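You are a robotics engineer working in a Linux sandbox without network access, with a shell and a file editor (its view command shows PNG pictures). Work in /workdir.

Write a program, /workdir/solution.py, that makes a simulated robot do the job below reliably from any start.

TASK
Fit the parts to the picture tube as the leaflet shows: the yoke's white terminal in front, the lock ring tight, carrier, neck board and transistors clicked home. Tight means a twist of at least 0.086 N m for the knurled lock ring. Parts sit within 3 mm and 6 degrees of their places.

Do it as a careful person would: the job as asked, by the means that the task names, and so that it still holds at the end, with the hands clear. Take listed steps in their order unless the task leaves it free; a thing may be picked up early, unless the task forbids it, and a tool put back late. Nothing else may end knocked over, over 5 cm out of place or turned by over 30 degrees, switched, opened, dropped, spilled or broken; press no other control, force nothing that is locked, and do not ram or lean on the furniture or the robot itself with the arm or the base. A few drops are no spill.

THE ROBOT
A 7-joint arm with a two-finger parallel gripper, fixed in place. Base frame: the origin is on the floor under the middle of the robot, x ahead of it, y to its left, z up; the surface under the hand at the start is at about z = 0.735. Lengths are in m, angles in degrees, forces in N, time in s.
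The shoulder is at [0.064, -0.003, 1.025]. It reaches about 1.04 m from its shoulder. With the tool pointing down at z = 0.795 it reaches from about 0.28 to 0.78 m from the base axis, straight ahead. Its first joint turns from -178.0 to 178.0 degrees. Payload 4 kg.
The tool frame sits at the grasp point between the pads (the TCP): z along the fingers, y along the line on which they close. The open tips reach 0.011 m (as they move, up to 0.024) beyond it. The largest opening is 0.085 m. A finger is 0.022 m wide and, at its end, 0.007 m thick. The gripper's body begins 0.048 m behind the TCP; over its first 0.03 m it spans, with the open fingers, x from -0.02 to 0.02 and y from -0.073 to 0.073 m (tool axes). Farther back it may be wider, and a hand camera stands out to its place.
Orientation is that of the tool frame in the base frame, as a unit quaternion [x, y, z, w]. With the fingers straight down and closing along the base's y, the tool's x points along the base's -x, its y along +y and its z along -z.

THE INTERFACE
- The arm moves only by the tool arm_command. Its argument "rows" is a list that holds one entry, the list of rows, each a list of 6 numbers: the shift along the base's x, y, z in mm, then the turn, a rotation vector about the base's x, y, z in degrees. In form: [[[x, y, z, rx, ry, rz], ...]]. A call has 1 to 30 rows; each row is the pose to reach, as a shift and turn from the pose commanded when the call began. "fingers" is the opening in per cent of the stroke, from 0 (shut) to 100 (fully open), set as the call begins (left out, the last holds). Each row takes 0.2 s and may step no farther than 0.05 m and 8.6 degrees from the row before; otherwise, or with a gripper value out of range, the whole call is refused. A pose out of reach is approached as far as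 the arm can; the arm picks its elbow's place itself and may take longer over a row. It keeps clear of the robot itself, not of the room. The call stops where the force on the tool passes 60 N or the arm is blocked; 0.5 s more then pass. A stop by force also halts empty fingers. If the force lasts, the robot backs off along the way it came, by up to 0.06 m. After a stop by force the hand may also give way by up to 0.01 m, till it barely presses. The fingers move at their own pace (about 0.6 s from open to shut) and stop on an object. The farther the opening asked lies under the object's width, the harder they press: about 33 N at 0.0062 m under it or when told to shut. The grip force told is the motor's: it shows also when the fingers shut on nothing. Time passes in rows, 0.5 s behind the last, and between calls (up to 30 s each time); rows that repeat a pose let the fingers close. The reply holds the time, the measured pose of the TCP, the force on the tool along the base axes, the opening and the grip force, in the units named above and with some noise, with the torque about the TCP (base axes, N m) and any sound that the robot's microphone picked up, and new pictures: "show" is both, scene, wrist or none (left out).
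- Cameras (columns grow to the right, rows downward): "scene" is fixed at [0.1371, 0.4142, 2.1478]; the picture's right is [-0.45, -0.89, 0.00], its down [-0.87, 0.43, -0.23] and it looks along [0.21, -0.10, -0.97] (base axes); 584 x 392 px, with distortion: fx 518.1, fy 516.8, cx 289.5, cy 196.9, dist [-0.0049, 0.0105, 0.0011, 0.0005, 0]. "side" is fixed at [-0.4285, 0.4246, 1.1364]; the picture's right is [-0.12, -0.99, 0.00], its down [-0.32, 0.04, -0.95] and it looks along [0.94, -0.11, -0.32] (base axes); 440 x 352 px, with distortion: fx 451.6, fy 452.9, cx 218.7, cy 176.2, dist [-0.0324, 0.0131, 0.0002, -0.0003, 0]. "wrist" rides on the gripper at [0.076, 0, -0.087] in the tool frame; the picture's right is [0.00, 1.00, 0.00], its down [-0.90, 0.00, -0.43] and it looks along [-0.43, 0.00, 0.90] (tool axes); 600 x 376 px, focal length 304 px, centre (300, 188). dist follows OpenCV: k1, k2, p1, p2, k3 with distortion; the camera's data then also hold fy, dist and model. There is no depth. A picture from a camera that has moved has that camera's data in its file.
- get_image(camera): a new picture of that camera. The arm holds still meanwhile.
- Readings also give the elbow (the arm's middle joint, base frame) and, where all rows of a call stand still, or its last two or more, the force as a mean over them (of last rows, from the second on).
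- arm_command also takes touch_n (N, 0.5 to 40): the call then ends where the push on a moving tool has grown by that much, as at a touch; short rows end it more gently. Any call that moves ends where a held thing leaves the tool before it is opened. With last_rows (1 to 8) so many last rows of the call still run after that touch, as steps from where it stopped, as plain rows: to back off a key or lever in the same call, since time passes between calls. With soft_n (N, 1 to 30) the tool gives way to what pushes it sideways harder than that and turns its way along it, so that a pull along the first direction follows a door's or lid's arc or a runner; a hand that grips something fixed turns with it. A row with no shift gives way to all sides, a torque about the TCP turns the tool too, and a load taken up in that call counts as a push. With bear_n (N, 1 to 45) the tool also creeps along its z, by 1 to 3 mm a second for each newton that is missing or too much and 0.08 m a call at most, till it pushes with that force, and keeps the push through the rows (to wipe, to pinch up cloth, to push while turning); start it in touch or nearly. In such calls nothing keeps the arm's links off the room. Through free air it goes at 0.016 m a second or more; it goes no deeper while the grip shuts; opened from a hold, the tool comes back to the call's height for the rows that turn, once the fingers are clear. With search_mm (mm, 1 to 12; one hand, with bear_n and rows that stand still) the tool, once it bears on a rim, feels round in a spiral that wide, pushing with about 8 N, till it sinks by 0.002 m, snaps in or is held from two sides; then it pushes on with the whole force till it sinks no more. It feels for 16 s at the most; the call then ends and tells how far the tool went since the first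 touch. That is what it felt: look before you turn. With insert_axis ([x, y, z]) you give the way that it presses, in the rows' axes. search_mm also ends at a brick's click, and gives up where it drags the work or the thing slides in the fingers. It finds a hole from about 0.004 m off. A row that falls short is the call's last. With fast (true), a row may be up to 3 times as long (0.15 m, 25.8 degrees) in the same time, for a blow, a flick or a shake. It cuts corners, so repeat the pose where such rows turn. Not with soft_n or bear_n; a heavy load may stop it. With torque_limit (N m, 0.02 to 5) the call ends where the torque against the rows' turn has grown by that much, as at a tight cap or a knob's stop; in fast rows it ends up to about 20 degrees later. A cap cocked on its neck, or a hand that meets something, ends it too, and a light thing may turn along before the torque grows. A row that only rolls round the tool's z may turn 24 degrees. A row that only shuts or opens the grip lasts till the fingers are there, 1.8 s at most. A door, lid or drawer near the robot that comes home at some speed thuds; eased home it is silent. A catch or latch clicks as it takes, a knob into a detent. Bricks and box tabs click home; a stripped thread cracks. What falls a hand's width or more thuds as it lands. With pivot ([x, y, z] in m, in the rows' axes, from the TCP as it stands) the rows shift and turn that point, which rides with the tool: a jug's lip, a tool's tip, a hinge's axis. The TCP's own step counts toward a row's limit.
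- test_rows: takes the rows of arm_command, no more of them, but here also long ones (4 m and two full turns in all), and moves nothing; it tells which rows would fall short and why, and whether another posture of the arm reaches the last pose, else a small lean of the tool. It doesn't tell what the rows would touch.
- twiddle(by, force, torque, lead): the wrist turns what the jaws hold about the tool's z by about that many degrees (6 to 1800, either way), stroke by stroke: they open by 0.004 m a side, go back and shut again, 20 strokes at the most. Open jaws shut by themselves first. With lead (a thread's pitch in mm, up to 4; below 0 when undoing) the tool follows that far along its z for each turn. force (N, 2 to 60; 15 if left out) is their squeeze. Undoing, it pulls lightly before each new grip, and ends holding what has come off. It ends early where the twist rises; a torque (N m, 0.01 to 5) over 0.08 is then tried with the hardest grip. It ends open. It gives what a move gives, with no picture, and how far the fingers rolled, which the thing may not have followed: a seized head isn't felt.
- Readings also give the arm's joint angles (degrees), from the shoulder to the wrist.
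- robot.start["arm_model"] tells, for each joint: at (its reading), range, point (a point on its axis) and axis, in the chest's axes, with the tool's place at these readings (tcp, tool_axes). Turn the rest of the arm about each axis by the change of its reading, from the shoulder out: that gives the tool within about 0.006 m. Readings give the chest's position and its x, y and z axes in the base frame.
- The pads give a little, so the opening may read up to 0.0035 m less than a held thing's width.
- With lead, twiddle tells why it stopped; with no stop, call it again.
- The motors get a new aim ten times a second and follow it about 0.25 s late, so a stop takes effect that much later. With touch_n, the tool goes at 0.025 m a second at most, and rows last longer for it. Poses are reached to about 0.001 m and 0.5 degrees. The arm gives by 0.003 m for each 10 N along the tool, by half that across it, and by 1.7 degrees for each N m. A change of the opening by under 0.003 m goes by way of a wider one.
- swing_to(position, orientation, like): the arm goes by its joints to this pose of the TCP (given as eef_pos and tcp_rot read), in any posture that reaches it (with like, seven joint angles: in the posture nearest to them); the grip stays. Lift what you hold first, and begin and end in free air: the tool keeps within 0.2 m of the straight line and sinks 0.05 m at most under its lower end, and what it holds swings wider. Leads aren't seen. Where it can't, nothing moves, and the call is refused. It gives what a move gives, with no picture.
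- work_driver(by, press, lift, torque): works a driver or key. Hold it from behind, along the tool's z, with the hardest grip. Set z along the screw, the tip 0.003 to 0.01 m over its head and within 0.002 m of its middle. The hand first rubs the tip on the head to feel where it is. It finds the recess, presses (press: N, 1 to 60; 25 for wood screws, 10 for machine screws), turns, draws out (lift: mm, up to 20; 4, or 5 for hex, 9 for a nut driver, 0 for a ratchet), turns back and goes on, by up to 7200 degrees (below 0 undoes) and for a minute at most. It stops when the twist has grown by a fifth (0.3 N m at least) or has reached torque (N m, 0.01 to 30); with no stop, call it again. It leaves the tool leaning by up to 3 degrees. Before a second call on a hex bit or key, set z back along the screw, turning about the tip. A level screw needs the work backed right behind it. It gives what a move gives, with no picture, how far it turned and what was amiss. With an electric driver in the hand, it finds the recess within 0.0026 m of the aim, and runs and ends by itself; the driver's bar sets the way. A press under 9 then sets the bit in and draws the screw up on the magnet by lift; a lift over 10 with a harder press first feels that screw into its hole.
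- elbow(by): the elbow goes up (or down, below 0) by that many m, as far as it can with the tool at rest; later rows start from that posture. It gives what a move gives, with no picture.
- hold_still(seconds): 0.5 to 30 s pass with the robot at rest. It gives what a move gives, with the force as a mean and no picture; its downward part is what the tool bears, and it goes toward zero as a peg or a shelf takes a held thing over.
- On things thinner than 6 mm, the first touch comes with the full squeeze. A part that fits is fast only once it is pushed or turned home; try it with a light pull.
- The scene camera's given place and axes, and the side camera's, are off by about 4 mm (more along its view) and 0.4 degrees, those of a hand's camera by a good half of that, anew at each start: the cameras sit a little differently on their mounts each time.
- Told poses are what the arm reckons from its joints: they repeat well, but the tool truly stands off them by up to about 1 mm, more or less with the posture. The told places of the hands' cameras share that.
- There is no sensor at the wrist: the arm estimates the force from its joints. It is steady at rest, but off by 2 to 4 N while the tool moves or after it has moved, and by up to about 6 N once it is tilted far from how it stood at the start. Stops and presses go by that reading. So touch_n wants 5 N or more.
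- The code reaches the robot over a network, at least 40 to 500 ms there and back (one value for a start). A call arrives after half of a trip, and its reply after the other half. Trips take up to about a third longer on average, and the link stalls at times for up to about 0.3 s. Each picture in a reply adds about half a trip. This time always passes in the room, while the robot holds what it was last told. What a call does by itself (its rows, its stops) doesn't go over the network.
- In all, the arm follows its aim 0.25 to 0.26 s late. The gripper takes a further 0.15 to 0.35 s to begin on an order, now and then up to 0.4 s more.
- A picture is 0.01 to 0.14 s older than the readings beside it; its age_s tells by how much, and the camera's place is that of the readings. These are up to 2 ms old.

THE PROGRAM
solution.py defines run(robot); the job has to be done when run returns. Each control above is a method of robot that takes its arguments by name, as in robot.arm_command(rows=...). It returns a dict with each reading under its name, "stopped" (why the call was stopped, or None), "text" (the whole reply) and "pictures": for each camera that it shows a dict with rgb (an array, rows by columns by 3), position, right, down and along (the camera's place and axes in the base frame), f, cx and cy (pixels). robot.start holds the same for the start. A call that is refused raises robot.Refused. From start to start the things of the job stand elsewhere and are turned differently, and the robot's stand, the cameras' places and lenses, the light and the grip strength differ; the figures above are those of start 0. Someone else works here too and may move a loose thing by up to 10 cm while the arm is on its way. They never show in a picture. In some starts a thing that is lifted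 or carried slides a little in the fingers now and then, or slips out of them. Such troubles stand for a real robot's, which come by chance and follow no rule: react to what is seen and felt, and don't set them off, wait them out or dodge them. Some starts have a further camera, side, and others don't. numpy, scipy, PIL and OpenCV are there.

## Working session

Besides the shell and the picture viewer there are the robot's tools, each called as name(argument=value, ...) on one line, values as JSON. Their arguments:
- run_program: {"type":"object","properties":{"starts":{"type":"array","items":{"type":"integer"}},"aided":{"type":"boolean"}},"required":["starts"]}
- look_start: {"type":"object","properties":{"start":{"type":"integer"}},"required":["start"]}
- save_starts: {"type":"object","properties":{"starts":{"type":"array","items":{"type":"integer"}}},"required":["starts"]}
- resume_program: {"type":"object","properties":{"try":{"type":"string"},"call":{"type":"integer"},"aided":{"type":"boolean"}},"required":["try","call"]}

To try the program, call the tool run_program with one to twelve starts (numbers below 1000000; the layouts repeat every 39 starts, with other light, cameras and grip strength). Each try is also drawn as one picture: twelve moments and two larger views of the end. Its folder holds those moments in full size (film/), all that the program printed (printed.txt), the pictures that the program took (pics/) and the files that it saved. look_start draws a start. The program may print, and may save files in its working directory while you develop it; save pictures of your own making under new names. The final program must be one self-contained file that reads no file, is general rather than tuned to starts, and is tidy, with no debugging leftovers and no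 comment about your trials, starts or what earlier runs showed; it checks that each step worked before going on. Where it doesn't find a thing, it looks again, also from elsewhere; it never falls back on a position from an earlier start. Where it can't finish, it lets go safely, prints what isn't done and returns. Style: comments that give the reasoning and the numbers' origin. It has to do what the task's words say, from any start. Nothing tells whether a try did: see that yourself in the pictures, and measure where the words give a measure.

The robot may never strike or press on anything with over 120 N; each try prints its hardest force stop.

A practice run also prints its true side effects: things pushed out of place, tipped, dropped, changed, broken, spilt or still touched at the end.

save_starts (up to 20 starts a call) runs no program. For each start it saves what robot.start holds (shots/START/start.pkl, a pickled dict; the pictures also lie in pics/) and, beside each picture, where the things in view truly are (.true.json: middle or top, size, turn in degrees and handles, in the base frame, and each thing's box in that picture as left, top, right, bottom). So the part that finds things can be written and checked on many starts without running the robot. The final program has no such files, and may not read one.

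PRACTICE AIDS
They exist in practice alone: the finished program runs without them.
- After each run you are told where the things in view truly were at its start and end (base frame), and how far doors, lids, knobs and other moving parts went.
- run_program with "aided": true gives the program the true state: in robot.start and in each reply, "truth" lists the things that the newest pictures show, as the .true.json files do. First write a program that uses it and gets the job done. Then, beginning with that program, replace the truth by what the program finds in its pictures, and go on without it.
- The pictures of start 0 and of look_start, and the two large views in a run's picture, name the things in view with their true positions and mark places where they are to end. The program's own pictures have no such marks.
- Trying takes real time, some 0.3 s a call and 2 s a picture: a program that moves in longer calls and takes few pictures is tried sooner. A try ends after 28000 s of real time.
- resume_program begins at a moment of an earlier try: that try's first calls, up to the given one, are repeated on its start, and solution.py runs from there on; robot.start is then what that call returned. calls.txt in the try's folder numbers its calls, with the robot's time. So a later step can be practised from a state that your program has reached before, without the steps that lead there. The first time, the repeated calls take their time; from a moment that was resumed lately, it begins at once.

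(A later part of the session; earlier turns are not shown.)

```bash
cd /workdir; cat src/50_job.py | head -420
```

```text
# --------------------------------------------------------------------------------------------- job

HIGH = 1030  # at this height of the TCP a held part clears the finished tube (981) by 13 or more
SPARE = 12  # how much wider than a part the fingers open round it
FLAT = [3, 3, 0.01, 0.01, 0.01, 3]  # the spread of a thing that stands on a known level
# Spots in the tube's frame for the camera to look straight down on.  From 380 up it takes in 750 x 290
# clear of the fingers, so the first three cover the mat; the others see round the tube and behind it.
MAT_SPOTS = (-270, -90), (260, -170), (300, -20)
TUBE_SPOTS = (130, 20), (0, -130), (-130, 20)

Plan = namedtuple("Plan", "cost tool width cover")


class Job:
    def __init__(self, robot):
        self.robot, self.arm, self.parts = robot, Arm(robot), leaflet()
        self.mat = self.tube = self.leaflet = None
        self.places = {}  # where each part was last seen, unless it is held or fitted
        self.homes = {}  # where the parts with a holder were laid out
        self.strays = set()  # parts that were dropped or moved, and may lie anyhow
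        self.shunned = []  # poses of the tool at which a grip has failed
        self.fitted = []
        # The held part's pose in the tool's frame, now and when it was gripped, its place before, the grip's width.
        self.held = self.gripped = self.lay = self.width = None

    # ---- what is where

    def over(self, x, y, z, heading=90, lean=0):
        """A pose of the tool in the tube's frame."""
        return self.tube @ pose((x, y, z), (0, 0, heading)) @ pose(turn=(0, -lean, 0)) @ DOWN

    def seat(self, part):
        return self.tube @ pose(part.seat)

    def rest(self, part):
        """Where the part is let go: its seat, or the start of its thread."""
        return raised(self.seat(part), part.thread)

    def tilts(self, part):
        """The tilts to look for a part at: propped up on some edge or, after a fall, on its side."""
        return [30, 95] if part in self.strays else [] if part.holder else [30]

    def note(self, part, place):
        """Notes where a loose part is, and with it where its holder is."""
        self.places[part] = place
        if part.holder and part not in self.strays:
            self.homes[part] = place

    def scenery(self):
        """The tube and what is on it, as (shape, place) pairs."""
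        return [(TUBE, self.tube)] + [(part.shape, self.seat(part)) for part in self.fitted]

    def obstacles(self, part):
        """What the hand must keep off while it handles this part, each with a margin for how well it is known."""
        return ([(TUBE, self.tube, 1.5), (FUNNEL, self.tube, 2), (LEAFLET, self.leaflet @ pose(turn=(-30, 0, 0)), 5),
                 (MAT_SHAPE, self.mat, 0.7), (TABLE, self.mat, 0.7)]
                + [(other.shape, self.seat(other), 0.7) for other in self.fitted]
                + [(other.holder, home, 0.7) for other, home in self.homes.items()]
                + [(other.shape, place, 3.5) for other, place in self.places.items() if other is not part])

    def clear(self, tool, openings, part):
        """Whether the hand can come down to this pose at each of these openings."""
        points = moved(tool, np.concatenate([hand_points(opening) for opening in openings]))
        return all(shape.gap(moved(inv(place), points)).min() >= margin for shape, place, margin in self.obstacles(part))

    def entry(self, part):
        """The height under which the part's foot is round the neck or in its socket."""
        return part.seat[2] + 6 if part.seat[2] > NECK_TOP else NECK_TOP

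    def threaded(self, part, place):
        """Whether the part is on its way down to its seat, or on it."""
        off = moved(inv(self.seat(part)), place[:3, 3])
        return norm(off[:2]) < 6 and off[2] > -6 and place[2, 3] < self.entry(part)

    # ---- looking

    def travel(self, goal, **options):
        """Goes straight to a pose close by; to any other up, across above everything, and down."""
        aim = self.arm.aim
        far = norm((goal - aim)[:2, 3]) > 25 or norm(turn_of(goal @ inv(aim))) > 25
        # Past a lean of 25 the camera or a finger hangs lower than a held part, by 1 mm a degree at most.
        height = HIGH + max(lean_of(aim) - 25, lean_of(goal) - 25, 0)
        self.arm.move(*[raised(tool, max(0, height - tool[2, 3])) for tool in (aim, goal) if far], goal, **options)

    def unwind(self):
        """Joints 1 and 3 can wind up against each other.  A swing undoes that; it may sink by 50 on its way."""
        arm = self.arm
        if abs(arm.reply["joint angles"][2]) > 50:
            arm.move(raised(arm.aim, max(0, HIGH + 50 - arm.aim[2, 3])))
            arm.swing(within_reach(self.over(0, -60, HIGH + 50)))

    def overlook(self, spot, roll):
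        """The lowest pose over a spot, 70 or more above it and fingers down, in which the hand has 20 to spare."""
        tools = (within_reach(join((*spot[:2], z), (0, 0, 0), roll)) for z in np.arange(spot[2] + 70, HIGH + 100, 20))
        return next(tool for tool in tools if tool[2, 3] > HIGH or self.clear(raised(tool, -20), [70, 85], None))

    def look_from(self, tool, **options):
        self.travel(tool, look=True, **options)
        return self.arm.view()

    def begin(self):
        """Finds mat and tube, calibrates the wrist camera on the tube and looks the parts over."""
        arm, scene = self.arm, self.robot.start["pictures"]["scene"]
        arm.move(raised(arm.aim, max(0, 1050 - arm.aim[2, 3])), opening=85)
        asides = [40, -80]
        while not (views := self.find_tube(scene)):
            if not asides:
                raise Setback("the tube was not found")
            arm.move(spin(asides.pop(0)) @ arm.aim)  # the arm may have stood in the overhead camera's way
            scene = self.robot.get_image(camera="scene")["pictures"]["scene"]
        overhead = self.look_down(MAT_SPOTS)
        self.mat = fit(overhead, MAT_SHAPE, self.mat, [20, 20, 0.01, 0.01, 0.01, 2], self.scenery(), (25, 20, 12, 6, 3, 2))
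        self.leaflet = find_leaflet(views + overhead, self.mat)
        self.take_stock(overhead)

    def find_tube(self, scene):
        """Goes over the mat that the overhead picture shows; gives the views of the tube if they all agree on it."""
        arm = self.arm
        self.mat, contrast = find_mat(scene)
        if contrast < 0.1:
            return None
        self.tube = self.mat @ pose((0, 55, 0))  # a first guess: the middle of the mat's far part
        arm.swing(within_reach(self.over(0, 0, 1070)))
        arm.lens = Lens()
        views = [arm.view()]
        bare = moved(self.mat, grid(steps(120, 10), np.arange(-150, -60, 10), [MAT]))
        arm.lens.mat_colour = np.median(lookup(views[0].rgb, views[0].pixels(bare)), 0)
        if not self.spot_tube(views[0]):
            return None
        for tool in [self.over(0, 0, 1000, heading) for heading in (0, 90, 180)] + [self.over(0, -70, 1010)]:
            arm.move(tool, look=True)
            views.append(arm.view())
        self.tube = calibrate(views, self.tube)
        return views if merit(views, TUBE, self.tube) > 0.45 and norm(arm.lens.offset[:3, 3]) < 15 else None

    def spot_tube(self, view):
        """Looks for the tube within 120 and 30 degrees of where it is thought to be; tells whether it is there."""
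        seeds, others = [self.tube @ spin(yaw) for yaw in steps(30, 3)], self.scenery()[1:]
        starts = scan(view, TUBE, seeds, grid(steps(120, 4), steps(120, 4), [0]), 4, others)
        # Height and tilt are left free to judge it by, as the camera may not be calibrated yet.
        place, score = best_fit([view], TUBE, starts[:3], [3, 3, 5, 1, 1, 3], others)
        if score > 0.3:
            self.tube = fit([view], TUBE, pose(moved(place, TUBE.middle) * [1, 1, 0], (0, 0, yaw_of(place))), FLAT, others)
        return score > 0.3

    def track(self, view, others=()):
        """Keeps up with the tube, which stands loose.  Once the board is on, it is the nearer landmark."""
        board = next((part for part in self.fitted if part.shape is BOARD), None)
        shape, place = (BOARD, self.seat(board)) if board else (TUBE, self.tube)
        others = [thing for thing in [*self.scenery(), *others] if thing[0] is not shape]
        found, score = best_fit([view], shape, [place], FLAT, others)
        if score < LIKELY:
            for heading in (90, 0, 180):
                if self.spot_tube(self.look_from(self.over(0, -40, 1070, heading))):
                    raise Setback("the tube has been moved")
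            raise Setback("the tube was not found")
        # One view has the tube to about 0.5; a smaller change than that says less than the calibration did.
        if board or norm((found - place)[:2, 3]) > 0.8 or abs(yaw_of(inv(place) @ found)) > 0.7:
            self.tube = found @ inv(place) @ self.tube

    def look_down(self, spots):
        """Views straight down on the spots.  The camera looks 25.5 degrees inward, which this lean undoes."""
        tools = [within_reach(self.over(x, y - 31, HIGH, 90, 25.5)) for x, y in spots]
        return [self.look_from(tool, opening=85) for tool in tools if norm(to_wrist(tool)[:2]) > 100]

    def on_bench(self, spots):
        """Which spots are on the mat or near it, but short of the leaflet, whose drawings look like the parts."""
        along, across, _ = np.moveaxis(moved(inv(self.mat), spots), -1, 0)
        return (np.abs(along) < 600) & (across > -205) & (moved(inv(self.leaflet), spots)[..., 1] < -12)

    def take_stock(self, views):
        """Notes where the loose parts are."""
        def possible(spots):
            return self.on_bench(spots) & (np.abs(moved(inv(self.tube), spots)[..., :2]) > (108, 90)).any(-1)

        self.places = {}
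        for part, place in census(views, self.parts[len(self.fitted):], self.tilts, self.scenery(), possible).items():
            self.note(part, place)

    def leads(self, part):
        """Places to try for a part: where it was, where it is in a new look round, then anything like it anywhere."""
        if part in self.places:
            yield self.places[part]
        self.strays.add(part)
        views = self.look_down(MAT_SPOTS)
        self.take_stock(views)
        taken = [moved(place, other.shape.middle) for other, place in self.places.items()]
        if part in self.places:
            yield self.places[part]
        views += self.look_down(TUBE_SPOTS)

        def possible(spots):
            return self.on_bench(spots) & np.all([norm((spots - spot)[..., :2], axis=-1) > 25 for spot in taken], 0)

        for _ in range(4):
            for place in census(views, [part], self.tilts, self.scenery(), possible).values():
                taken.append(moved(place, part.shape.middle))
                yield place

    def another_view(self, views, spot):
        """Adds the view of a spot from the side that is farthest from all the views so far."""
        def novelty(roll):
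            return min(abs(roll - split(view.tool)[1]) for view in views)

        views.append(self.look_from(self.overlook(spot, max((0, -80, 80), key=novelty)), opening=85))

    def find_mark(self, part, place, views):
        """The place with the part's turn put beyond doubt; gloss or the neck can hide a mark from one side."""
        while part.marked:
            turned, lead = best_turn(views, part, place, part.period / 2, self.scenery())
            if lead > 2.5 or len(views) > 2:
                return turned
            self.another_view(views, place[:3, 3])
        return place

    def look_at(self, part, guess, views):
        """The part's place from close views, of which the last is new; None if the part is not there."""
        tilts, others = self.tilts(part), self.scenery()
        for reach in (10, 50):
            place, score = locate(views[-1:], part, guess, reach, tilts, others)
            if score > LIKELY + 0.05 * (reach > 10):
                break
        else:
            return None
        if norm((moved(place, part.shape.middle) - moved(guess, part.shape.middle))[:2]) > 15:
            del views[:-1]  # it has moved since
        elif len(views) > 1:
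            place = guess
        # Unless it stands as laid out, it takes two sides to tell its height and tilt.
        if len(views) == 1 and (tilt_of(place) > 1 or abs(place[2, 3] - part.level) > 2):
            self.another_view(views, place[:3, 3])
        if len(views) > 1:
            place, score = locate(views, part, place, 6, tilts, others)
        return self.find_mark(part, place, views) if score > LIKELY else None

    def in_hand(self, view, part):
        """Measures how the part sits in the fingers; it may have slid along them, or turned or nodded between them."""
        shape, others, expected = part.shape, self.scenery(), view.tool @ self.held
        shifts = grid(steps(4, 0.5), steps(2, 0.5), [0]) @ view.tool[:3, :3].T
        starts = [expected, *scan(view, shape, [expected], shifts, 0.5, others)]
        place, score = best_fit([view], shape, starts, part.spread(1, 0.3, 1, 2), others)
        # Slides are reckoned from the grip, so that errors do not add up.
        pads = view.tool @ pose((0, 0, fingertip(self.width) - 4))
        origin = view.tool @ self.gripped @ spin(yaw_of(inv(self.gripped) @ self.held) * bool(part.marked))
        seeds = [pads @ pose(turn=(0, nod, 0)) @ inv(pads) @ origin @ spin(yaw)
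                 for nod in steps(24, 6) for yaw in (steps(12, 6) if part.angular else [0])]
        shifts = grid(steps(6, 1), steps(2, 1), np.arange(-3, 9)) @ view.tool[:3, :3].T
        slid, worth = best_fit([view], shape, scan(view, shape, seeds, shifts, 1, others)[:3], part.spread(2, 2, 5, 8), others)
        # One view tells little about depth, least of a small part, so a slide or a nod must fit clearly better.
        if worth > score + 3.5 / shape.size:
            place, score = slid, worth
        if part.marked and mark_of(view, shape, place, others)[1].sum() > 7:
            place, _ = best_turn([view], part, place, 30, others)
        if score > LIKELY:
            self.held = inv(view.tool) @ place
        return score > LIKELY

    def on_tube(self, part, views):
        """The part's place on its seat or stuck above it; None if it is not there."""
        shape, seat, others = part.shape, self.seat(part), self.scenery()
        place, score = best_fit(views, shape, [seat], part.spread(0.5, 0.5, 1, 3), others)
        seeds = [seat @ spin(yaw) for yaw in (steps(24, 6) if part.angular else [0])]
        starts = scan(views[-1], shape, seeds, grid([0], [0], np.arange(0, self.entry(part) - part.seat[2] + 2)), 1, others)
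        stuck, worth = best_fit(views, shape, starts[:2], part.spread(1, 2, 5, 8), others)
        if worth > score + 0.1:
            place, score = stuck, worth
        return self.find_mark(part, place, views) if score > LIKELY else None

    def inspect(self, part, goal):
        """Looks at the part on the tube and notes its place there, if any; tells whether that is the goal."""
        height, views = max(NECK_TOP, part.seat[2] + part.shape.high[2]) + 36, []
        self.places.pop(part, None)
        # The first look is at the lug or tab head on, or past the neck at the terminal; a second settles any doubt.
        for heading in (0, 60) if part.shape in (YOKE, CLAMP) else (90, 30):
            views.append(self.look_from(self.over(*part.seat[:2], height, heading), opening=70))
            self.track(views[-1], [(part.shape, goal)])
            if (place := self.on_tube(part, views)) is None:
                self.strays.add(part)
                return False
            off = inv(goal) @ place
            # The task allows 3 and 6 degrees; the rest is left for the picture's own error.
            level = norm(off[:3, 3]) < 2.2 and tilt_of(off) < 4
            self.places[part] = goal @ spin(yaw_of(off)) if level else place
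            if level and abs(wrap(yaw_of(off), part.period or 1)) < 4.5:
                return True
        return False

    # ---- planning

    def landing(self, part, held, width, target, period):
        """The tool's pose from which a part so held is left on a target; None if the hand has no room there.

        The part can be left in any turn of its period.  Where the palm would meet the neck or the fingertips
        the ring below, it is let go a little early and slides the rest.
        """
        tools = [target @ spin(turn) @ inv(held) for turn in range(0, 360, period or 15)]
        tools = sorted(filter(reachable, tools), key=lambda tool: abs(split(tool)[1]))[:3]
        fingers = pose((0, held[1, 3], 0))  # they are wherever the part is, up to 2 off the hand's middle
        for drop, tool in product(np.arange(0, 0.5 if part.clicks else 12, 0.5), tools):
            if self.clear(raised(tool @ fingers, drop), [width], part):
                return raised(tool, drop)
        return None

    def plan(self, part, place):
        """The best way to grip the part at this place; None if there is none."""
        best, threaded = None, self.threaded(part, place)
        for cost, cover, grip, lean, tips, aside in ways_to_hold(part):
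            if best and cost + LEAN_COST * abs(lean) >= best.cost:
                break
            held = inv(hold(grip, lean, tips, aside))
            tool = place @ inv(held)
            # Fingers that do not close on the level push the part along before they have it.
            cost += (LEAN_COST * max(abs(lean), lean_of(tool)) + 40 * abs(tool[2, 1])
                     + norm(turn_of(tool @ inv(self.arm.aim))) / 15 + sum(30 * alike(tool, bad) for bad in self.shunned))
            if (not best or cost < best.cost) and lean_of(tool) < 62 and not pinches(part, held, grip.width) \
                    and reachable(tool) and reachable(raised(tool, 20)) \
                    and self.clear(tool, [grip.width, grip.width + SPARE], part):
                # A grip that will not do on the tube costs a second one, after setting the part down.
                direct = (abs(lean) <= 20 or part.angular) and (threaded or self.landing(
                    part, held, grip.width, self.rest(part), part.period) is not None)
                cost += 40 * (not direct)
                if not best or cost < best.cost:
                    best = Plan(cost, tool, grip.width, cover)
        return best

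    # ---- handling

    def hover(self, part, place, tool):
        """A pose above a grip, square to its closing axis, with the fingertips over all that stands round."""
        top = self.entry(part) + 30 if self.threaded(part, place) else 802
        up = unit(np.array([0, 0, 1]) - tool[2, 1] * tool[:3, 1])
        return pose(up * max(20, (top - moved(tool, (0, 0, 24))[2]) / up[2])) @ tool

    def close_in(self, part, place):
        """Goes over a place and looks again till the plan holds; None if the part is not there or can't be gripped."""
        views, last = [], None  # last is the plan that the newest view was taken for
        for _ in range(6):
            self.note(part, place)
            plan = self.plan(part, place)
            if plan and (self.threaded(part, place) or last and last.width == plan.width and alike(last.tool, plan.tool)):
                return plan
            if plan and (views or lean_of(plan.tool) < 21):
                tool, opening, last = self.hover(part, place, plan.tool), plan.width + SPARE, plan
            elif not views:  # a tilt seen from afar is too unsure to lean the hand for
                tool, opening = self.overlook(moved(place, part.shape.middle), 0), 85
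            else:
                break
            views.append(self.look_from(within_reach(tool), opening=opening))
            if (place := self.look_at(part, place, views)) is None:
                break
        del self.places[part]
        return None

    def fetch(self, part):
        arm = self.arm
        plan = next(filter(None, (self.close_in(part, place) for place in self.leads(part))), None)
        if not plan:
            raise Setback("it was not found where the hand can get at it")
        tool, self.width, self.lay = plan.tool, plan.width, self.places.pop(part)
        above = self.hover(part, self.lay, tool)
        if not reachable(above):
            above = raised(tool, 20)
        self.travel(above, opening=self.width + SPARE)
        arm.settle(above)
        # A ring that lies flat is only caught with the fingertips bearing on the ground; 2.3 lower makes that 4 N.
        arm.feel((tool - above)[:3, 3] - [0, 0, 2.3 * (plan.cover < 3)], 8)
        if arm.tool[2, 3] < tool[2, 3] + 2:
            arm.set_fingers(0)
        # The pads give by up to 3.5.  Fingers that met something on their way down are still open.
        if not -5.5 < arm.opening - self.width < 2.5:
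            self.shunned.append(tool)
            self.release(part)
            raise Setback("the fingers did not close on it")
        # The pads centre the part between them, so only the tool's other two misses stay in the grip.
        self.held = self.gripped = inv(tool @ pose(moved(inv(tool), arm.tool[:3, 3]) * [1, 0, 1])) @ self.lay
        if not self.threaded(part, self.lay):
            arm.move(raised(arm.aim, 20), step=5)

    def release(self, part):
        """Opens the fingers and draws them up.  Between two transistors there is only room for a crack."""
        arm = self.arm
        cramped = self.held is not None and part.angular and not self.clear(raised(arm.tool, 3), [self.width + SPARE], part)
        arm.set_fingers(self.width + (1.5 if cramped else SPARE - 2))
        self.held = None
        arm.move(raised(arm.aim, 20), step=10)

    def resting_places(self, part):
        """Where to leave the held part, with the period of each place: its holder, upright on the mat, or as it lay."""
        if part in self.homes:
            yield self.homes[part], part.period
        spots = moved(self.mat, grid(steps(380, 20), steps(140, 20), [MAT]))
        room = np.min([shape.gap(moved(inv(place), spots + [0, 0, 8])) for shape, place, _ in self.obstacles(part)
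                       if shape not in (MAT_SHAPE, TABLE)], 0)
        # It wants 80 of room all round, and to be 400 to 580 from the shoulder, where the hand can lean any way.
        faults = np.maximum(80 - room, 0) * 2 + np.maximum(np.abs(norm((spots - SHOULDER)[:, :2], axis=1) - 490) - 90, 0)
        spots = spots[np.argsort(faults + norm(spots - self.arm.aim[:3, 3], axis=1) / 20)[:10]]
        if part.stands:
            yield from ((pose(spot), 0) for spot in spots)
        # With its top 70 degrees off the way to the robot, a hand leaning from there may have its camera up or down.
        for spot, turn in product(spots, (110, -110, 180)):
            lying = spin(bearing(spot) + turn - np.degrees(np.arctan2(*self.lay[1::-1, 2]))) @ self.lay
            yield pose(spot - [*moved(lying, part.shape.middle)[:2], part.shape.foot(lying)]) @ lying, 360

    def set_down(self, part):
        """Leaves the held part where it can be gripped anew."""
        arm = self.arm
        for target, period in self.resting_places(part):
            if (tool := self.landing(part, self.held, self.width, raised(target, 0.5), period)) is None:
                continue
            self.in_hand(self.look_from(raised(tool, 50)), part)
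            if (tool := self.landing(part, self.held, self.width, raised(target, 0.5), period)) is None:
                continue
            self.travel(raised(tool, 50))
            arm.settle(raised(tool, 50))
            arm.feel((0, 0, -51.5), 8)
            left = arm.tool @ self.held
            self.places[part] = raised(left, target[2, 3] - left[2, 3])
            return self.release(part)
```

```bash
cd /workdir; sed -n 420,570p src/50_job.py; cat src/40_arm.py
```

```text
            return self.release(part)
        # Nothing suits this grip, so the part is laid down as it hangs.
        self.travel(join(target[:3, 3] + [0, 0, 110], (0, 0, 0), 0))
        arm.feel((0, 0, -110), 8)
        self.release(part)

    def line_up(self, part):
        """Brings the held part over its seat; gives the pose to go down to, or None if this grip will not do."""
        arm, settled = self.arm, False
        for look in range(4):
            tool = self.landing(part, self.held, self.width, self.rest(part), part.period)
            if tool is None:
                return None
            if self.threaded(part, arm.tool @ self.held):
                above = raised(tool, arm.aim[2, 3] - tool[2, 3])
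            else:
                # 12 over the entry leaves room for the part to have slid down in the fingers.
                above = raised(tool, self.entry(part) + 12 - (tool @ self.held)[2, 3])
            settled = look and norm((above - arm.tool)[:3, 3]) < 2 and norm(turn_of(above @ inv(arm.tool))) < 3
            self.travel(above, look=not settled)
            if settled or look == 3:
                arm.settle(above)
                return tool
            view = arm.view()
            if not self.in_hand(view, part):
                return None
            self.track(view, [(part.shape, view.tool @ self.held)])

    def deliver(self, part):
        """Takes the held part to its seat and lets go of it there."""
        arm, clicks = self.arm, self.arm.clicks
        for attempt in range(4):
            tool = self.line_up(part)
            if tool is None:
                break
            # A click takes some 6 N, for which the arm gives by 2.
            arm.feel((0, 0, tool[2, 3] - arm.tool[2, 3] - 4 * part.clicks), 10)
            if arm.opening < self.width - 7:
                raise Setback("it slipped out")
            if (attempt or part.clicks) and arm.clicks == clicks and arm.tool[2, 3] > tool[2, 3] + 2.5:
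                arm.send([arm.aim] * 3, bear_n=12, search_mm=4, insert_axis=[0, 0, -1])
                arm.aim = arm.tool.copy()
            if part.clicks and arm.clicks == clicks and arm.tool[2, 3] < tool[2, 3] + 2.5:
                arm.feel((0, 0, -7), 20)
            if arm.clicks > clicks if part.clicks else arm.tool[2, 3] < tool[2, 3] + 2.5:
                if part.marked:
                    self.square_up(part)
                return self.release(part)
            arm.move(raised(arm.aim, 8), step=4)
        if self.threaded(part, arm.tool @ self.held):
            arm.feel((0, 0, self.entry(part) + 12 - (arm.tool @ self.held)[2, 3]), 10)
        self.set_down(part)
        raise Setback("it needs a new grip")

    def square_up(self, part):
        """Turns the held part about the neck, if it has turned in the fingers on its way down."""
        view = self.arm.view()
        self.in_hand(view, part)
        seat = self.seat(part)
        off = wrap(yaw_of(inv(seat) @ view.tool @ self.held), part.period)
        goal = seat @ spin(-off) @ inv(seat) @ self.arm.aim
        if abs(off) > 1.5 and reachable(goal):
            self.arm.move(goal)

    def screw(self, part, way):
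        """Works the lock ring down (1) or up (-1) a turn at a time, which keeps the arm's posture.

        Tells whether it came tight: at 0.2 N m, twice what is asked, within the first few degrees of a call.
        """
        arm, tight = self.arm, False
        tool = self.over(0, 0, self.places[part][2, 3] + 4 + fingertip(42))
        self.travel(raised(tool, 35), opening=42 + SPARE)
        arm.settle(raised(tool, 35))
        arm.feel((0, 0, -35), 8)
        height = self.places[part][2, 3] - part.seat[2]
        for _ in range(7 if way > 0 else round((part.thread - height) / 2) + 1):
            turned, stopped = arm.twist(360 * way, 0.2 if way > 0 else 0.5)
            if tight := way > 0 and stopped and turned < 15:
                break
        self.width = 42
        self.release(part)
        arm.move(raised(arm.aim, 60))
        return tight

    def tighten(self, part):
        """Screws the lock ring home; tells whether it is tight there.  One that binds on its way is run back up."""
        for _ in range(3):
            self.inspect(part, self.rest(part))
            if part not in self.places or self.places[part][2, 3] > self.rest(part)[2, 3] + 2.5:
                return False
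            if self.screw(part, 1):
                if self.inspect(part, self.seat(part)):
                    return True
                if part in self.places:
                    self.screw(part, -1)
        return False

    def recover(self, part):
        """Frees the hand after a setback, unless it still holds the part; tells whether the part fell into place."""
        arm = self.arm
        if self.held is not None and arm.opening < self.width - 7:
            self.held = None
            self.release(part)
        if self.held is None and part not in self.places and norm((arm.tool - self.seat(part))[:2, 3]) < 60:
            return self.inspect(part, self.rest(part)) and not (part.clicks or part.thread)
        return False

    def install(self, part):
        """Fits a part and sees that it sits right; after a setback it finds out where the part is and goes on."""
        for attempt in range(10):
            try:
                if attempt and self.recover(part):
                    break
                if self.held is None:
                    self.unwind()
                    self.fetch(part)
                self.deliver(part)
                if self.tighten(part) if part.thread else self.inspect(part, self.seat(part)):
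                    break
                raise Setback("it does not sit right")
            except Setback as setback:
                print(f"{part.name}: {setback}")
                self.strays.add(part)
        else:
            raise Setback("ten attempts failed")
        del self.places[part]
        self.fitted.append(part)

    def leave(self):
        """Puts down whatever is held and takes the hand well above the tube and toward the robot."""
        if self.held is not None:
            self.set_down(self.parts[len(self.fitted)])
        if self.tube is not None:
            self.travel(self.over(0, -130, 1060))


def run(robot):
    job = Job(robot)
    try:
        job.begin()
        for part in job.parts:
            job.install(part)
    except Setback as setback:
        print(f"Stopped: {setback}. Not done:", ", ".join(part.name for part in job.parts[len(job.fitted):]))
    try:
        job.leave()
    except Setback as setback:
        print(f"The hand is not clear: {setback}")
# --------------------------------------------------------------------------------------------- arm

# From the arm's model: its first two axes meet here, the links are 420 and 314 long, and the wrist's
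# middle lies 310 behind the TCP.  712 of the full 734 keeps the elbow bent.
SHOULDER, UPPER_ARM, FOREARM, HAND, STRETCH = np.array([60.0, 0, 1025]), 420, 314, 310, 712
DOWN = pose(turn=(180, 0, 0))  # fingers down, camera toward +x
LEAN_COST = 0.7  # what a degree of lean counts against a grip, in the measure of Grip.cost


class Setback(Exception):
    """A step did not work; the reason is the message."""


def lean_of(tool):
    return 180 - tilt_of(tool)


def bearing(place):
    return np.degrees(np.arctan2(place[1] - SHOULDER[1], place[0] - SHOULDER[0]))


def split(tool):
    """The tool's lean off the vertical (a rotation vector) and its roll: 0 with the camera on the far side."""
    axis = np.cross([0, 0, -1], tool[:3, 2])
    lean = unit(axis) * np.degrees(np.arctan2(norm(axis), -tool[2, 2]))
    return lean, wrap(yaw_of(pose(turn=-lean) @ tool) - bearing(tool[:3, 3]))


def join(place, lean, roll):
    return pose(place, lean) @ spin(roll + bearing(place)) @ DOWN


def to_wrist(tool):
    return tool[:3, 3] - HAND * tool[:3, 2] - SHOULDER


def reachable(tool):
    """Whether the wrist keeps off the body, and the elbow, joint 6 (117 degrees) and joint 7 (175) off their ends."""
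    wrist = to_wrist(tool)
    length = norm(wrist)
    if not 260 < length <= STRETCH or norm(wrist[:2]) < 150 or abs(split(tool)[1]) > 150:
        return False
    rise = np.arcsin(wrist[2] / length) - np.arccos((length ** 2 + FOREARM ** 2 - UPPER_ARM ** 2) / (2 * length * FOREARM))
    return np.array([*np.cos(rise) * unit(wrist[:2]), np.sin(rise)]) @ tool[:3, 2] > np.cos(np.radians(110))


def within_reach(tool):
    """The same place, with the fingers pointing outward as far as it takes to reach it."""
    lean, tool = spin(bearing(tool[:3, 3])), tool.copy()
    outward = (lean @ pose(turn=(0, -0.5, 0)) @ inv(lean))[:3, :3]
    for _ in range(100):
        if norm(to_wrist(tool)) <= STRETCH:
            break
        tool[:3, :3] = outward @ tool[:3, :3]
    return tool


def hand_points(opening):
    """Points on the fingers, their links, the palm, the camera and the wrist, in the tool's frame."""
    half, tip = opening / 2, fingertip(opening)
    finger = np.concatenate([grid(steps(11, 5.5), [half, half + 7], tip - np.arange(0, 21, 5)),
                             grid(steps(11, 11), [half, half + 15], [tip - 28, tip - 38]),
                             grid(steps(20, 20), [half + 15, half + 30], [-35, -48, -78])])
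    wrist = [moved(spin(angle), grid([48], [0], np.arange(-100, -300, -45))) for angle in range(0, 360, 30)]
    return np.concatenate([finger, finger * [1, -1, 1], grid(steps(20, 5), steps(20, 5), [-48]),
                           grid([45, 68, 92], steps(46, 23), [-72, -112]), *wrist])


def hold(grip, lean, tips, aside):
    """The tool's pose in a part's frame.

    A lean about the closing axis points the fingers toward the camera's side.  Their lower corner is then at
    the height tips, and the part's axis crosses their end this far aside of its middle.  Fingers that are
    nearly square to that axis reach 4 past it instead.
    """
    sine = np.sin(np.radians(lean))
    return (pose((grip.middle, 0, tips + 11 * abs(sine) - aside * sine), (0, 0, grip.heading)) @ pose(turn=(0, -lean, 0))
            @ DOWN @ pose((aside, 0, 4 * (abs(lean) > 60) - fingertip(grip.width))))


def ways_to_hold(part):
    """All grips, best first: their cost, how much of the part's side the pads cover, and hold's arguments."""
    ways, leans = [], [*steps(30, 5), *np.outer([37, 45, 52, 60, 75, 90], [1, -1]).flat]
    for grip, lean, (rank, tips), aside in product(part.grips, leans, enumerate(part.tips), steps(6, 3)):
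        sine = np.sin(np.radians(lean))
        cover = part.shape.high[2] - (tips + 11 * abs(sine) - aside * sine)
        # Pads that cover under 3 tend to ride up over the part; 6 leaves room for the arm's and the camera's errors.
        if cover > 1.7:
            cost = grip.cost + 6 * rank + 0.6 * abs(aside) + 5 * max(6 - cover, 0)
            ways.append((cost, cover, grip, lean, tips, aside))
    return sorted(ways, key=lambda way: way[0] + LEAN_COST * abs(way[3]))


def pinches(part, held, width):
    """Whether a pad, taken 1.5 larger all round, would meet the part's mark before it meets its side."""
    if not part.marked:
        return False
    x, y, z = moved(held, part.shape.mark).T
    return ((np.abs(x) < 12.5) & (np.abs(y) > width / 2 + 0.1) & (z < fingertip(width) + 1.5)).any()


def route(start, goals, step=40):
    """Poses from start through the goals.  The roll never passes 180, where the seventh joint ends."""
    poses = []
    for goal in goals:
        first, last = (np.array([*tool[:3, 3], *split(tool)[0], split(tool)[1]]) for tool in (start, goal))
        turn = abs(last[6] - first[6]) + norm(last[3:6] - first[3:6]) + abs(bearing(last) - bearing(first))
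        for between in np.linspace(first, last, int(max(norm(last[:3] - first[:3]) / step, turn / 6)) + 2)[1:]:
            poses.append(within_reach(join(between[:3], between[3:6], between[6])))
        start = goal
    return poses


class Arm:
    """The robot's controls in terms of poses."""

    def __init__(self, robot):
        self.robot, self.lens, self.clicks = robot, Lens(), 0
        self.note(robot.start, True)

    def note(self, reply, adrift):
        """Takes in a reply; adrift says that the commanded pose is now the measured one."""
        self.reply, self.opening = reply, reply["width"] * 1000
        self.tool = pose(np.array(reply["eef_pos"]) * 1000, Rotation.from_quat(reply["tcp_rot"]).as_rotvec(degrees=True))
        self.clicks += any(line.startswith("heard") and ("snap" in line or "click" in line)
                           for line in reply["text"].splitlines())
        if adrift:
            self.aim = self.tool.copy()

    def call(self, control, **arguments):
        try:
            return control(**arguments)
        except self.robot.Refused as refusal:
            raise Setback(str(refusal)) from refusal

    def send(self, poses, look=False, **options):
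        """Runs through the poses; tells whether it got to the last."""
        while poses:
            # A call takes 30 rows, and a rotation vector is only unambiguous under 180 degrees.
            turns = [turn_of(tool @ inv(self.aim)) for tool in poses[:30]]
            count = next((k for k, turn in enumerate(turns) if k and norm(turn) > 160), len(turns))
            rows = [[*map(float, tool[:3, 3] - self.aim[:3, 3]), *map(float, turn)] for tool, turn in zip(poses, turns[:count])]
            last, poses = poses[count - 1], poses[count:]
            reply = self.call(self.robot.arm_command, rows=[rows], show="wrist" if look and not poses else "none", **options)
            short = bool(reply["stopped"]) or "out of reach" in reply["text"]
            self.aim = last
            self.note(reply, short)
            if short:
                return False
        return True

    def move(self, *goals, opening=None, step=40, **options):
        """A move through free air, with one more row at the end for the arm to come to rest."""
        if opening is not None:
            options["fingers"] = min(100.0, opening / 0.85)
        poses = route(self.aim, goals, step)
        if not self.send(poses + poses[-1:], **options):
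            raise Setback(self.reply["stopped"] or "a pose was out of reach")

    def settle(self, goal):
        """The joints stick by up to 1 mm; aiming past the goal by most of the miss brings that under 0.4."""
        for _ in range(3):
            miss = goal[:3, 3] - self.tool[:3, 3]
            if norm(miss[:2]) < 0.4:
                break
            self.send([pose(0.7 * miss) @ self.aim] * 2)

    def feel(self, shift, force, **options):
        """Goes slowly by a shift, and no farther than to a touch of this force; tells whether it touched."""
        count = int(np.clip(np.ceil(norm(shift) / 2), 1, 30))
        return not self.send([pose(np.array(shift) * (k + 1) / count) @ self.aim for k in range(count)], touch_n=force, **options)

    def set_fingers(self, opening, **options):
        self.send([self.aim] * 4, fingers=min(100.0, opening / 0.85), **options)

    def swing(self, tool):
        """Goes to a pose in the plain posture, elbow up and no joint wound up; failing that, straight there."""
        like = [float(angle) for angle in (bearing(tool[:3, 3]), 30, 0, 65, 0, 85, split(tool)[1])]
        try:
            self.note(self.robot.swing_to(position=list(tool[:3, 3] / 1000), like=like,
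                                          orientation=list(Rotation.from_matrix(tool[:3, :3]).as_quat())), True)
        except self.robot.Refused:
            self.move(tool)

    def twist(self, by, torque):
        """Turns what is between the fingers along a thread of pitch 2; gives how far, and whether it came tight."""
        self.note(self.call(self.robot.twiddle, by=by, force=15, torque=torque, lead=2 if by > 0 else -2), True)
        return abs(self.reply["fingers rolled"]), "twist" in (self.reply["stopped"] or "")

    def view(self):
        """The wrist picture that came with the last reply, or else a new one."""
        if "wrist" not in self.reply["pictures"]:
            self.send([self.aim], look=True)
        return View(self.reply["pictures"]["wrist"], self.tool, self.opening, self.lens)
```

```bash
cd /workdir; cat src/10_base.py src/20_models.py
```

```text
"""Fit yoke, clamp, carrier, rings, neck board and transistors to the picture tube.

Every part is described as a few boxes and pipes.  Fitting the edges of such a model to the wrist
camera's pictures tells where the part lies, how it sits in the fingers and how it sits on the tube.
Lengths are in mm and angles in degrees; a pose is a 4 x 4 matrix.  The tube's frame has its origin on
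the floor under the neck, x to the robot's right and y away from the robot, so "in front" is -y.
"""
from collections import namedtuple
from dataclasses import dataclass
from functools import cached_property
from itertools import product

import cv2
import numpy as np
from scipy.spatial.transform import Rotation

norm, inv = np.linalg.norm, np.linalg.inv


# ---------------------------------------------------------------------------------------- geometry

def pose(place=(0, 0, 0), turn=(0, 0, 0)):
    """The pose at a place, turned by a rotation vector."""
    matrix = np.eye(4)
    matrix[:3, :3] = Rotation.from_rotvec(turn, degrees=True).as_matrix()
    matrix[:3, 3] = place
    return matrix


def spin(angle):
    return pose(turn=(0, 0, angle))


def raised(matrix, by):
    return pose((0, 0, by)) @ matrix


def turn_of(matrix):
    return Rotation.from_matrix(matrix[:3, :3]).as_rotvec(degrees=True)


def yaw_of(matrix):
    return np.degrees(np.arctan2(matrix[1, 0], matrix[0, 0]))


def tilt_of(matrix):
    return np.degrees(np.arccos(np.clip(matrix[2, 2], -1, 1)))


def alike(one, other):
    """Whether two poses are within 10 mm and 20 degrees of each other."""
    return norm((one - other)[:3, 3]) < 10 and norm(turn_of(one @ inv(other))) < 20


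def wrap(angle, period=360):
    return (angle + period / 2) % period - period / 2


def moved(matrix, points):
    return np.asarray(points, float) @ matrix[:3, :3].T + matrix[:3, 3]


def unit(vectors):
    return vectors / (norm(vectors, axis=-1, keepdims=True) + 1e-12)


def steps(half, step):
    """Values a step apart from -half to half, with 0 among them."""
    return np.arange(-(half // step), half // step + 1) * step


def grid(*axes):
    return np.stack(np.meshgrid(*axes, indexing="ij"), -1).reshape(-1, len(axes)).astype(float)


# ------------------------------------------------------------------------------------------ shapes

# A box has no bore; a pipe stands on the z axis and has one (0 for a rod).  A solid that is not
# sharp only stands in for a curved surface: it hides what is behind it but has no edges to look for.
Solid = namedtuple("Solid", "low high bore colour sharp")


def box(colour, x, y, z, sharp=True):
    """x, y and z are spans; a single number is a span of that half width about 0."""
    low, high = np.array([span if np.ndim(span) else (-span, span) for span in (x, y, z)], float).T
    return Solid(low, high, None, colour, sharp)


def pipe(colour, bore, radius, z, sharp=True):
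    return box(colour, radius, radius, z, sharp)._replace(bore=bore)


def chord(eye, rays, radius):
    """How far along each ray it enters and leaves an endless cylinder about the z axis."""
    a = (rays[:, :2] ** 2).sum(1) + 1e-12
    b = rays[:, :2] @ eye[:2]
    square = b * b - a * (eye[:2] @ eye[:2] - radius ** 2)
    half = np.where(square > 0, np.sqrt(np.abs(square)), -1e6)
    return (-b - half) / a, (-b + half) / a


class Shape:
    """Edges are sampled at this spacing.  From over 250 away, a shape with fine detail looks like its rough one."""

    def __init__(self, *solids, spacing=2.0, rough=None):
        self.solids, self.rough = solids, rough
        self.low = np.min([s.low for s in solids], 0)
        self.high = np.max([s.high for s in solids], 0)
        self.middle, self.size = (self.low + self.high) / 2, (self.high - self.low).max()
        self.spacing = spacing

    def along(self, low, high):
        count = max(1, int((high - low) / self.spacing))
        return low + (np.arange(count) + 0.5) * (high - low) / count

    @cached_property
    def edges(self):
        """Points on all rims and box edges, and the edges' directions there."""
        points, directions = [], []
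        for s in (s for s in self.solids if s.sharp):
            ends = np.transpose([s.low, s.high])
            if s.bore is None:
                for axis in range(3):
                    points.append(grid(*[self.along(*ends[k]) if k == axis else ends[k] for k in range(3)]))
                    directions.append(np.tile(np.eye(3)[axis], (len(points[-1]), 1)))
                continue
            for radius, z in product({s.bore, s.high[0]} - {0}, ends[2]):
                a = self.along(0, 2 * np.pi * radius) / radius
                points.append(np.stack([radius * np.cos(a), radius * np.sin(a), 0 * a + z], 1))
                directions.append(np.stack([-np.sin(a), np.cos(a), 0 * a], 1))
        return np.concatenate(points), np.concatenate(directions)

    def cast(self, eye, rays):
        """For each unit ray: the distance to the first solid, that solid's colour and which face is hit."""
        depth, colour, face = np.full(len(rays), 1e6), np.full(len(rays), "", "U8"), np.zeros(len(rays), int)
        slope = 1 / np.where(np.abs(rays) < 1e-9, 1e-9, rays).T
        for s in self.solids:
            a, b = (s.low - eye)[:, None] * slope, (s.high - eye)[:, None] * slope
            near, far = np.minimum(a, b), np.maximum(a, b)
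            if s.bore is not None:
                near[:2], far[:2] = chord(eye, rays, s.high[0])
            enter, side = near.max(0), near.argmax(0)
            if s.bore:
                first, last = chord(eye, rays, s.bore)
                hollow = (first < enter) & (enter < last)
                enter, side = np.where(hollow, last, enter), np.where(hollow, 3, side)
            hit = (enter < far.min(0)) & (enter < depth)
            depth[hit], colour[hit], face[hit] = enter[hit], s.colour, side[hit]
        return depth, colour, face

    @cached_property
    def body(self):
        """The round solids, without the tab, lug or terminal."""
        return Shape(*[s for s in self.solids if s.bore is not None])

    @cached_property
    def mark(self):
        """Points all through the solids that are not round."""
        return np.concatenate([grid(*np.linspace(s.low, s.high, 5).T) for s in self.solids if s.bore is None])

    def outline(self, eye):
        """The edge points that an eye sees, their directions and their weights.

        An edge shows where two rays that pass just either side of it meet different things.  A crease or
        step within one colour depends on the light, so it counts less.
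        """
        if self.rough and norm(eye) > 250:
            return self.rough.outline(eye)
        points, directions = ([part] for part in self.edges)
        distance = norm(eye[:2])
        for s in self.solids:
            if s.sharp and s.bore is not None and distance > s.high[0]:
                for a in np.arctan2(eye[1], eye[0]) + np.arccos(s.high[0] / distance) * np.array([1, -1]):
                    points.append(grid([s.high[0] * np.cos(a)], [s.high[0] * np.sin(a)], self.along(s.low[2], s.high[2])))
                    directions.append(np.tile([0.0, 0, 1], (len(points[-1]), 1)))
        points, directions = np.concatenate(points), np.concatenate(directions)
        aside = 0.005 * unit(np.cross(directions, points - eye))
        both = self.cast(eye, unit(np.concatenate([points + aside, points - aside]) - eye))
        depth, colour, face = (values.reshape(2, -1) for values in both)
        crease = (face[0] != face[1]) | (np.abs(depth[0] - depth[1]) > 0.8)
        weight = np.where(colour[0] != colour[1], 1.0, 0.6 * crease)
        seen = (weight > 0) & (np.abs(depth - norm(points - eye, axis=1)).min(0) < 1.5)
        return points[seen], directions[seen], weight[seen]

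    def patches(self, eye):
        """Points spread over the faces that an eye sees, and their colours."""
        spots = self.low + np.random.default_rng(0).random((500, 3)) * (self.high - self.low)
        rays = unit(spots - eye)
        depth, colour, _ = self.cast(eye, rays)
        hit = colour != ""
        return eye + rays[hit] * depth[hit, None], colour[hit]

    def foot(self, place):
        """The height of its lowest point at this place."""
        return moved(place, self.edges[0])[:, 2].min()

    def gap(self, points):
        """How far each point is from the nearest solid.  The hand comes from above, so all under a solid is in it."""
        gaps = []
        for s in self.solids:
            out = np.maximum(np.maximum((s.low - points) * [1, 1, 0], points - s.high), 0)
            if s.bore is not None:
                out[:, 0], out[:, 1] = np.maximum(norm(points[:, :2], axis=1) - s.high[0], 0), 0
            gaps.append(norm(out, axis=1))
        return np.min(gaps, 0)


# Heights above the floor and all sizes below were measured in calibrated pictures of the wrist camera.
BENCH, MAT, PEG_BOARD, NECK_TOP = 735, 746, 754, 951

CRADLE = [box("cradle", 99.4, 82.4, (750.5, 766.4)), box("glass", 84, 68, (766, 790), False)]
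NECK = [pipe("glass", 0, 11.3, (838, 939.7)), box("black", 5.35, 3.85, (940, NECK_TOP))]
TUBE = Shape(*CRADLE, *NECK, spacing=3)
MAT_SHAPE = Shape(box("mat", 430, 190, (BENCH, MAT)), spacing=12)
# These three are only there to keep the hand off.
FUNNEL = Shape(box("glass", 84, 68, (766, 800)), box("glass", 62, 52, (800, 820)), pipe("glass", 0, 35, (820, 836)))
TABLE = Shape(box("wood", 2000, 2000, (0, BENCH)))
LEAFLET = Shape(box("white", 235, (0, 30), (0, 300)))

YOKE = Shape(pipe("cream", 22, 32, (2, 5)),
             *[pipe("copper", 11.5, 28 - 1.2 * k, (5 + 4.7 * k, 9.7 + 4.7 * k), False) for k in range(4)],
             pipe("black", 11.5, 23, (23.7, 42.6)), pipe("cream", 11.5, 21, (42.6, 46)),
             box("white", 12, (-27, -22), (26.5, 39.5)))
CLAMP = Shape(pipe("metal", 11.6, 17, (0, 10)), box("metal", (15, 23.8), 3.3, (0, 10)),
              box("metal", (18.5, 23.5), (-7, -3.3), (2.5, 7.5), False), spacing=1.5)
CARRIER = Shape(pipe("cream", 11.5, 21, (0, 4)), pipe("cream", 11.5, 14.4, (4, 39)), pipe("cream", 11.5, 13.2, (39, 42)))
SPACER = Shape(pipe("white", 15, 20.9, (0, 3)))
LOCK_RING = Shape(pipe("orange", 14.8, 21, (0, 10)))
BOARD = Shape(box("board", 33, 26, (10.4, 12)), pipe("black", 0, 11, (0, 10.4), False),
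              box("black", 14.5, (16, 24), (12, 21.3)),
              *[box("black", (x - 6.55, x + 6.55), (-10.1, -1.9), (12, 18.2)) for x in (-22, 0, 22)],
              *[box(colour, (x - 8, x + 8), (-24, -18), (12, 12.1))
                for colour, x in (("red", -22), ("green", 0), ("blue", 22))])


def magnet_ring(colour):
    return Shape(pipe(colour, 15, 20.8, (0, 3)),
                 *[box(colour, 3.9, y, (0, 3)) for y in ((-27, -20), (20, 27))], spacing=1.5)


def transistor(colour):
    """Four fins on a web, and a plug.  The plug is black, but it seldom shows, so only its edges count."""
    fins = [box(colour, (x - 0.85, x + 0.85), 5.7, (6.2, 26)) for x in np.linspace(-6.15, 6.15, 4)]
    return Shape(*fins, box(colour, 6.15, 2.3, (6.2, 26)), box(colour, 4.5, 1.8, (0.5, 6.2)), spacing=1.5,
                 rough=Shape(box(colour, 6.4, 5, (6, 26)), spacing=1))


# ------------------------------------------------------------------------------------------- parts

# heading: where the camera's side of the hand points in the part's frame (the fingers close across it);
# middle: the x of the point midway between the pads; cost: how much less sure this grip is.
Grip = namedtuple("Grip", "heading width middle cost")


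def grips(width, headings, play=(0,), middle=0, cost=0):
    return [Grip(heading + side * off, width, middle, cost + off / 4)
            for heading in headings for off in play for side in ({1, -1} if off else {1})]


@dataclass(eq=False)
class Part:
    name: str
    shape: Shape
    seat: tuple  # where its foot belongs in the tube's frame
    period: int  # it looks the same after a turn by this much; 0 if round
    grips: list
    tips: tuple  # the fingertips' height over its foot, best first
    level: float = MAT  # the height of its foot as laid out
    holder: Shape = None  # what it is laid out on, if not the mat
    clicks: bool = False
    angular: bool = False
    thread: float = 0  # how far it has to be screwed down

    @property
    def marked(self):
        """Whether it is round but for a mark (a tab, lug or terminal) that alone tells its turn."""
        return self.period and not self.angular

    @property
    def stands(self):
        """Whether it stands upright on the mat; a transistor's plug is too thin for that."""
        return not (self.holder and self.clicks)

    def spread(self, across, along, tilt, turn):
        """A spread for fit; a mark is too small to turn a round part by, which is left to best_turn."""
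        return [across, across, along, tilt, tilt, turn if self.angular else 0.01]


def leaflet():
    """The parts in the leaflet's order.  Each shape is drawn the way round that the leaflet shows."""
    all_round = range(0, 360, 15)
    peg = Shape(box("wood", 36, 46, (-18, -10)), pipe("wood", 0, 17, (-10, 3)))
    foam = Shape(box("foam", 19, 19, (-6, 5.6)))
    # The play of a grip is how far the hand may turn before a pad meets the tab, lug or terminal.
    parts = [Part("yoke", YOKE, (0, 0, 838), 360, grips(46, (90, 270), (0, 15, 30)), (36, 38.5)),
             Part("clamp", CLAMP, (0, 0, 884), 360,
                  grips(34, (0, 180), (0, 12, 24, 36, 48)) + grips(40.8, (90, 270), (0,), 3.4, 25), (1.5, 3.5, 5.5)),
             Part("carrier", CARRIER, (0, 0, 894), 0, grips(28.8, all_round), (27, 31), clicks=True)]
    shapes = {colour: magnet_ring(colour) for colour in ("black", "red", "blue")} | {"white": SPACER}
    for k, colour in enumerate("black black white red red white blue blue".split()):
        name, period, holds = ("spacer", 0, grips(42, all_round)) if colour == "white" \
            else ("magnet ring", 180, grips(42, (90, 270), (0, 12, 24, 36)))
        parts.append(Part(f"{colour} {name}", shapes[colour], (0, 0, 898 + 3 * k), period, holds,
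                          (-3.5, -2, 0.8), 764, peg))
    parts.append(Part("lock ring", LOCK_RING, (0, 0, 922), 0, grips(42, all_round), (2, 4), thread=6))
    parts.append(Part("neck board", BOARD, (0, 0, 942), 360, grips(52, (0, 180)) + grips(66, (90, 270), cost=10),
                      (4, 6), clicks=True, angular=True))
    for colour, x in (("red", -22), ("green", 0), ("blue", 22)):
        parts.append(Part(f"{colour} transistor", transistor(colour), (x, -6, 954.5), 180,
                          grips(12, (0, 180)) + grips(14, (90, 270), cost=10), (12, 15, 18), 752, foam, True, True))
    return parts
```

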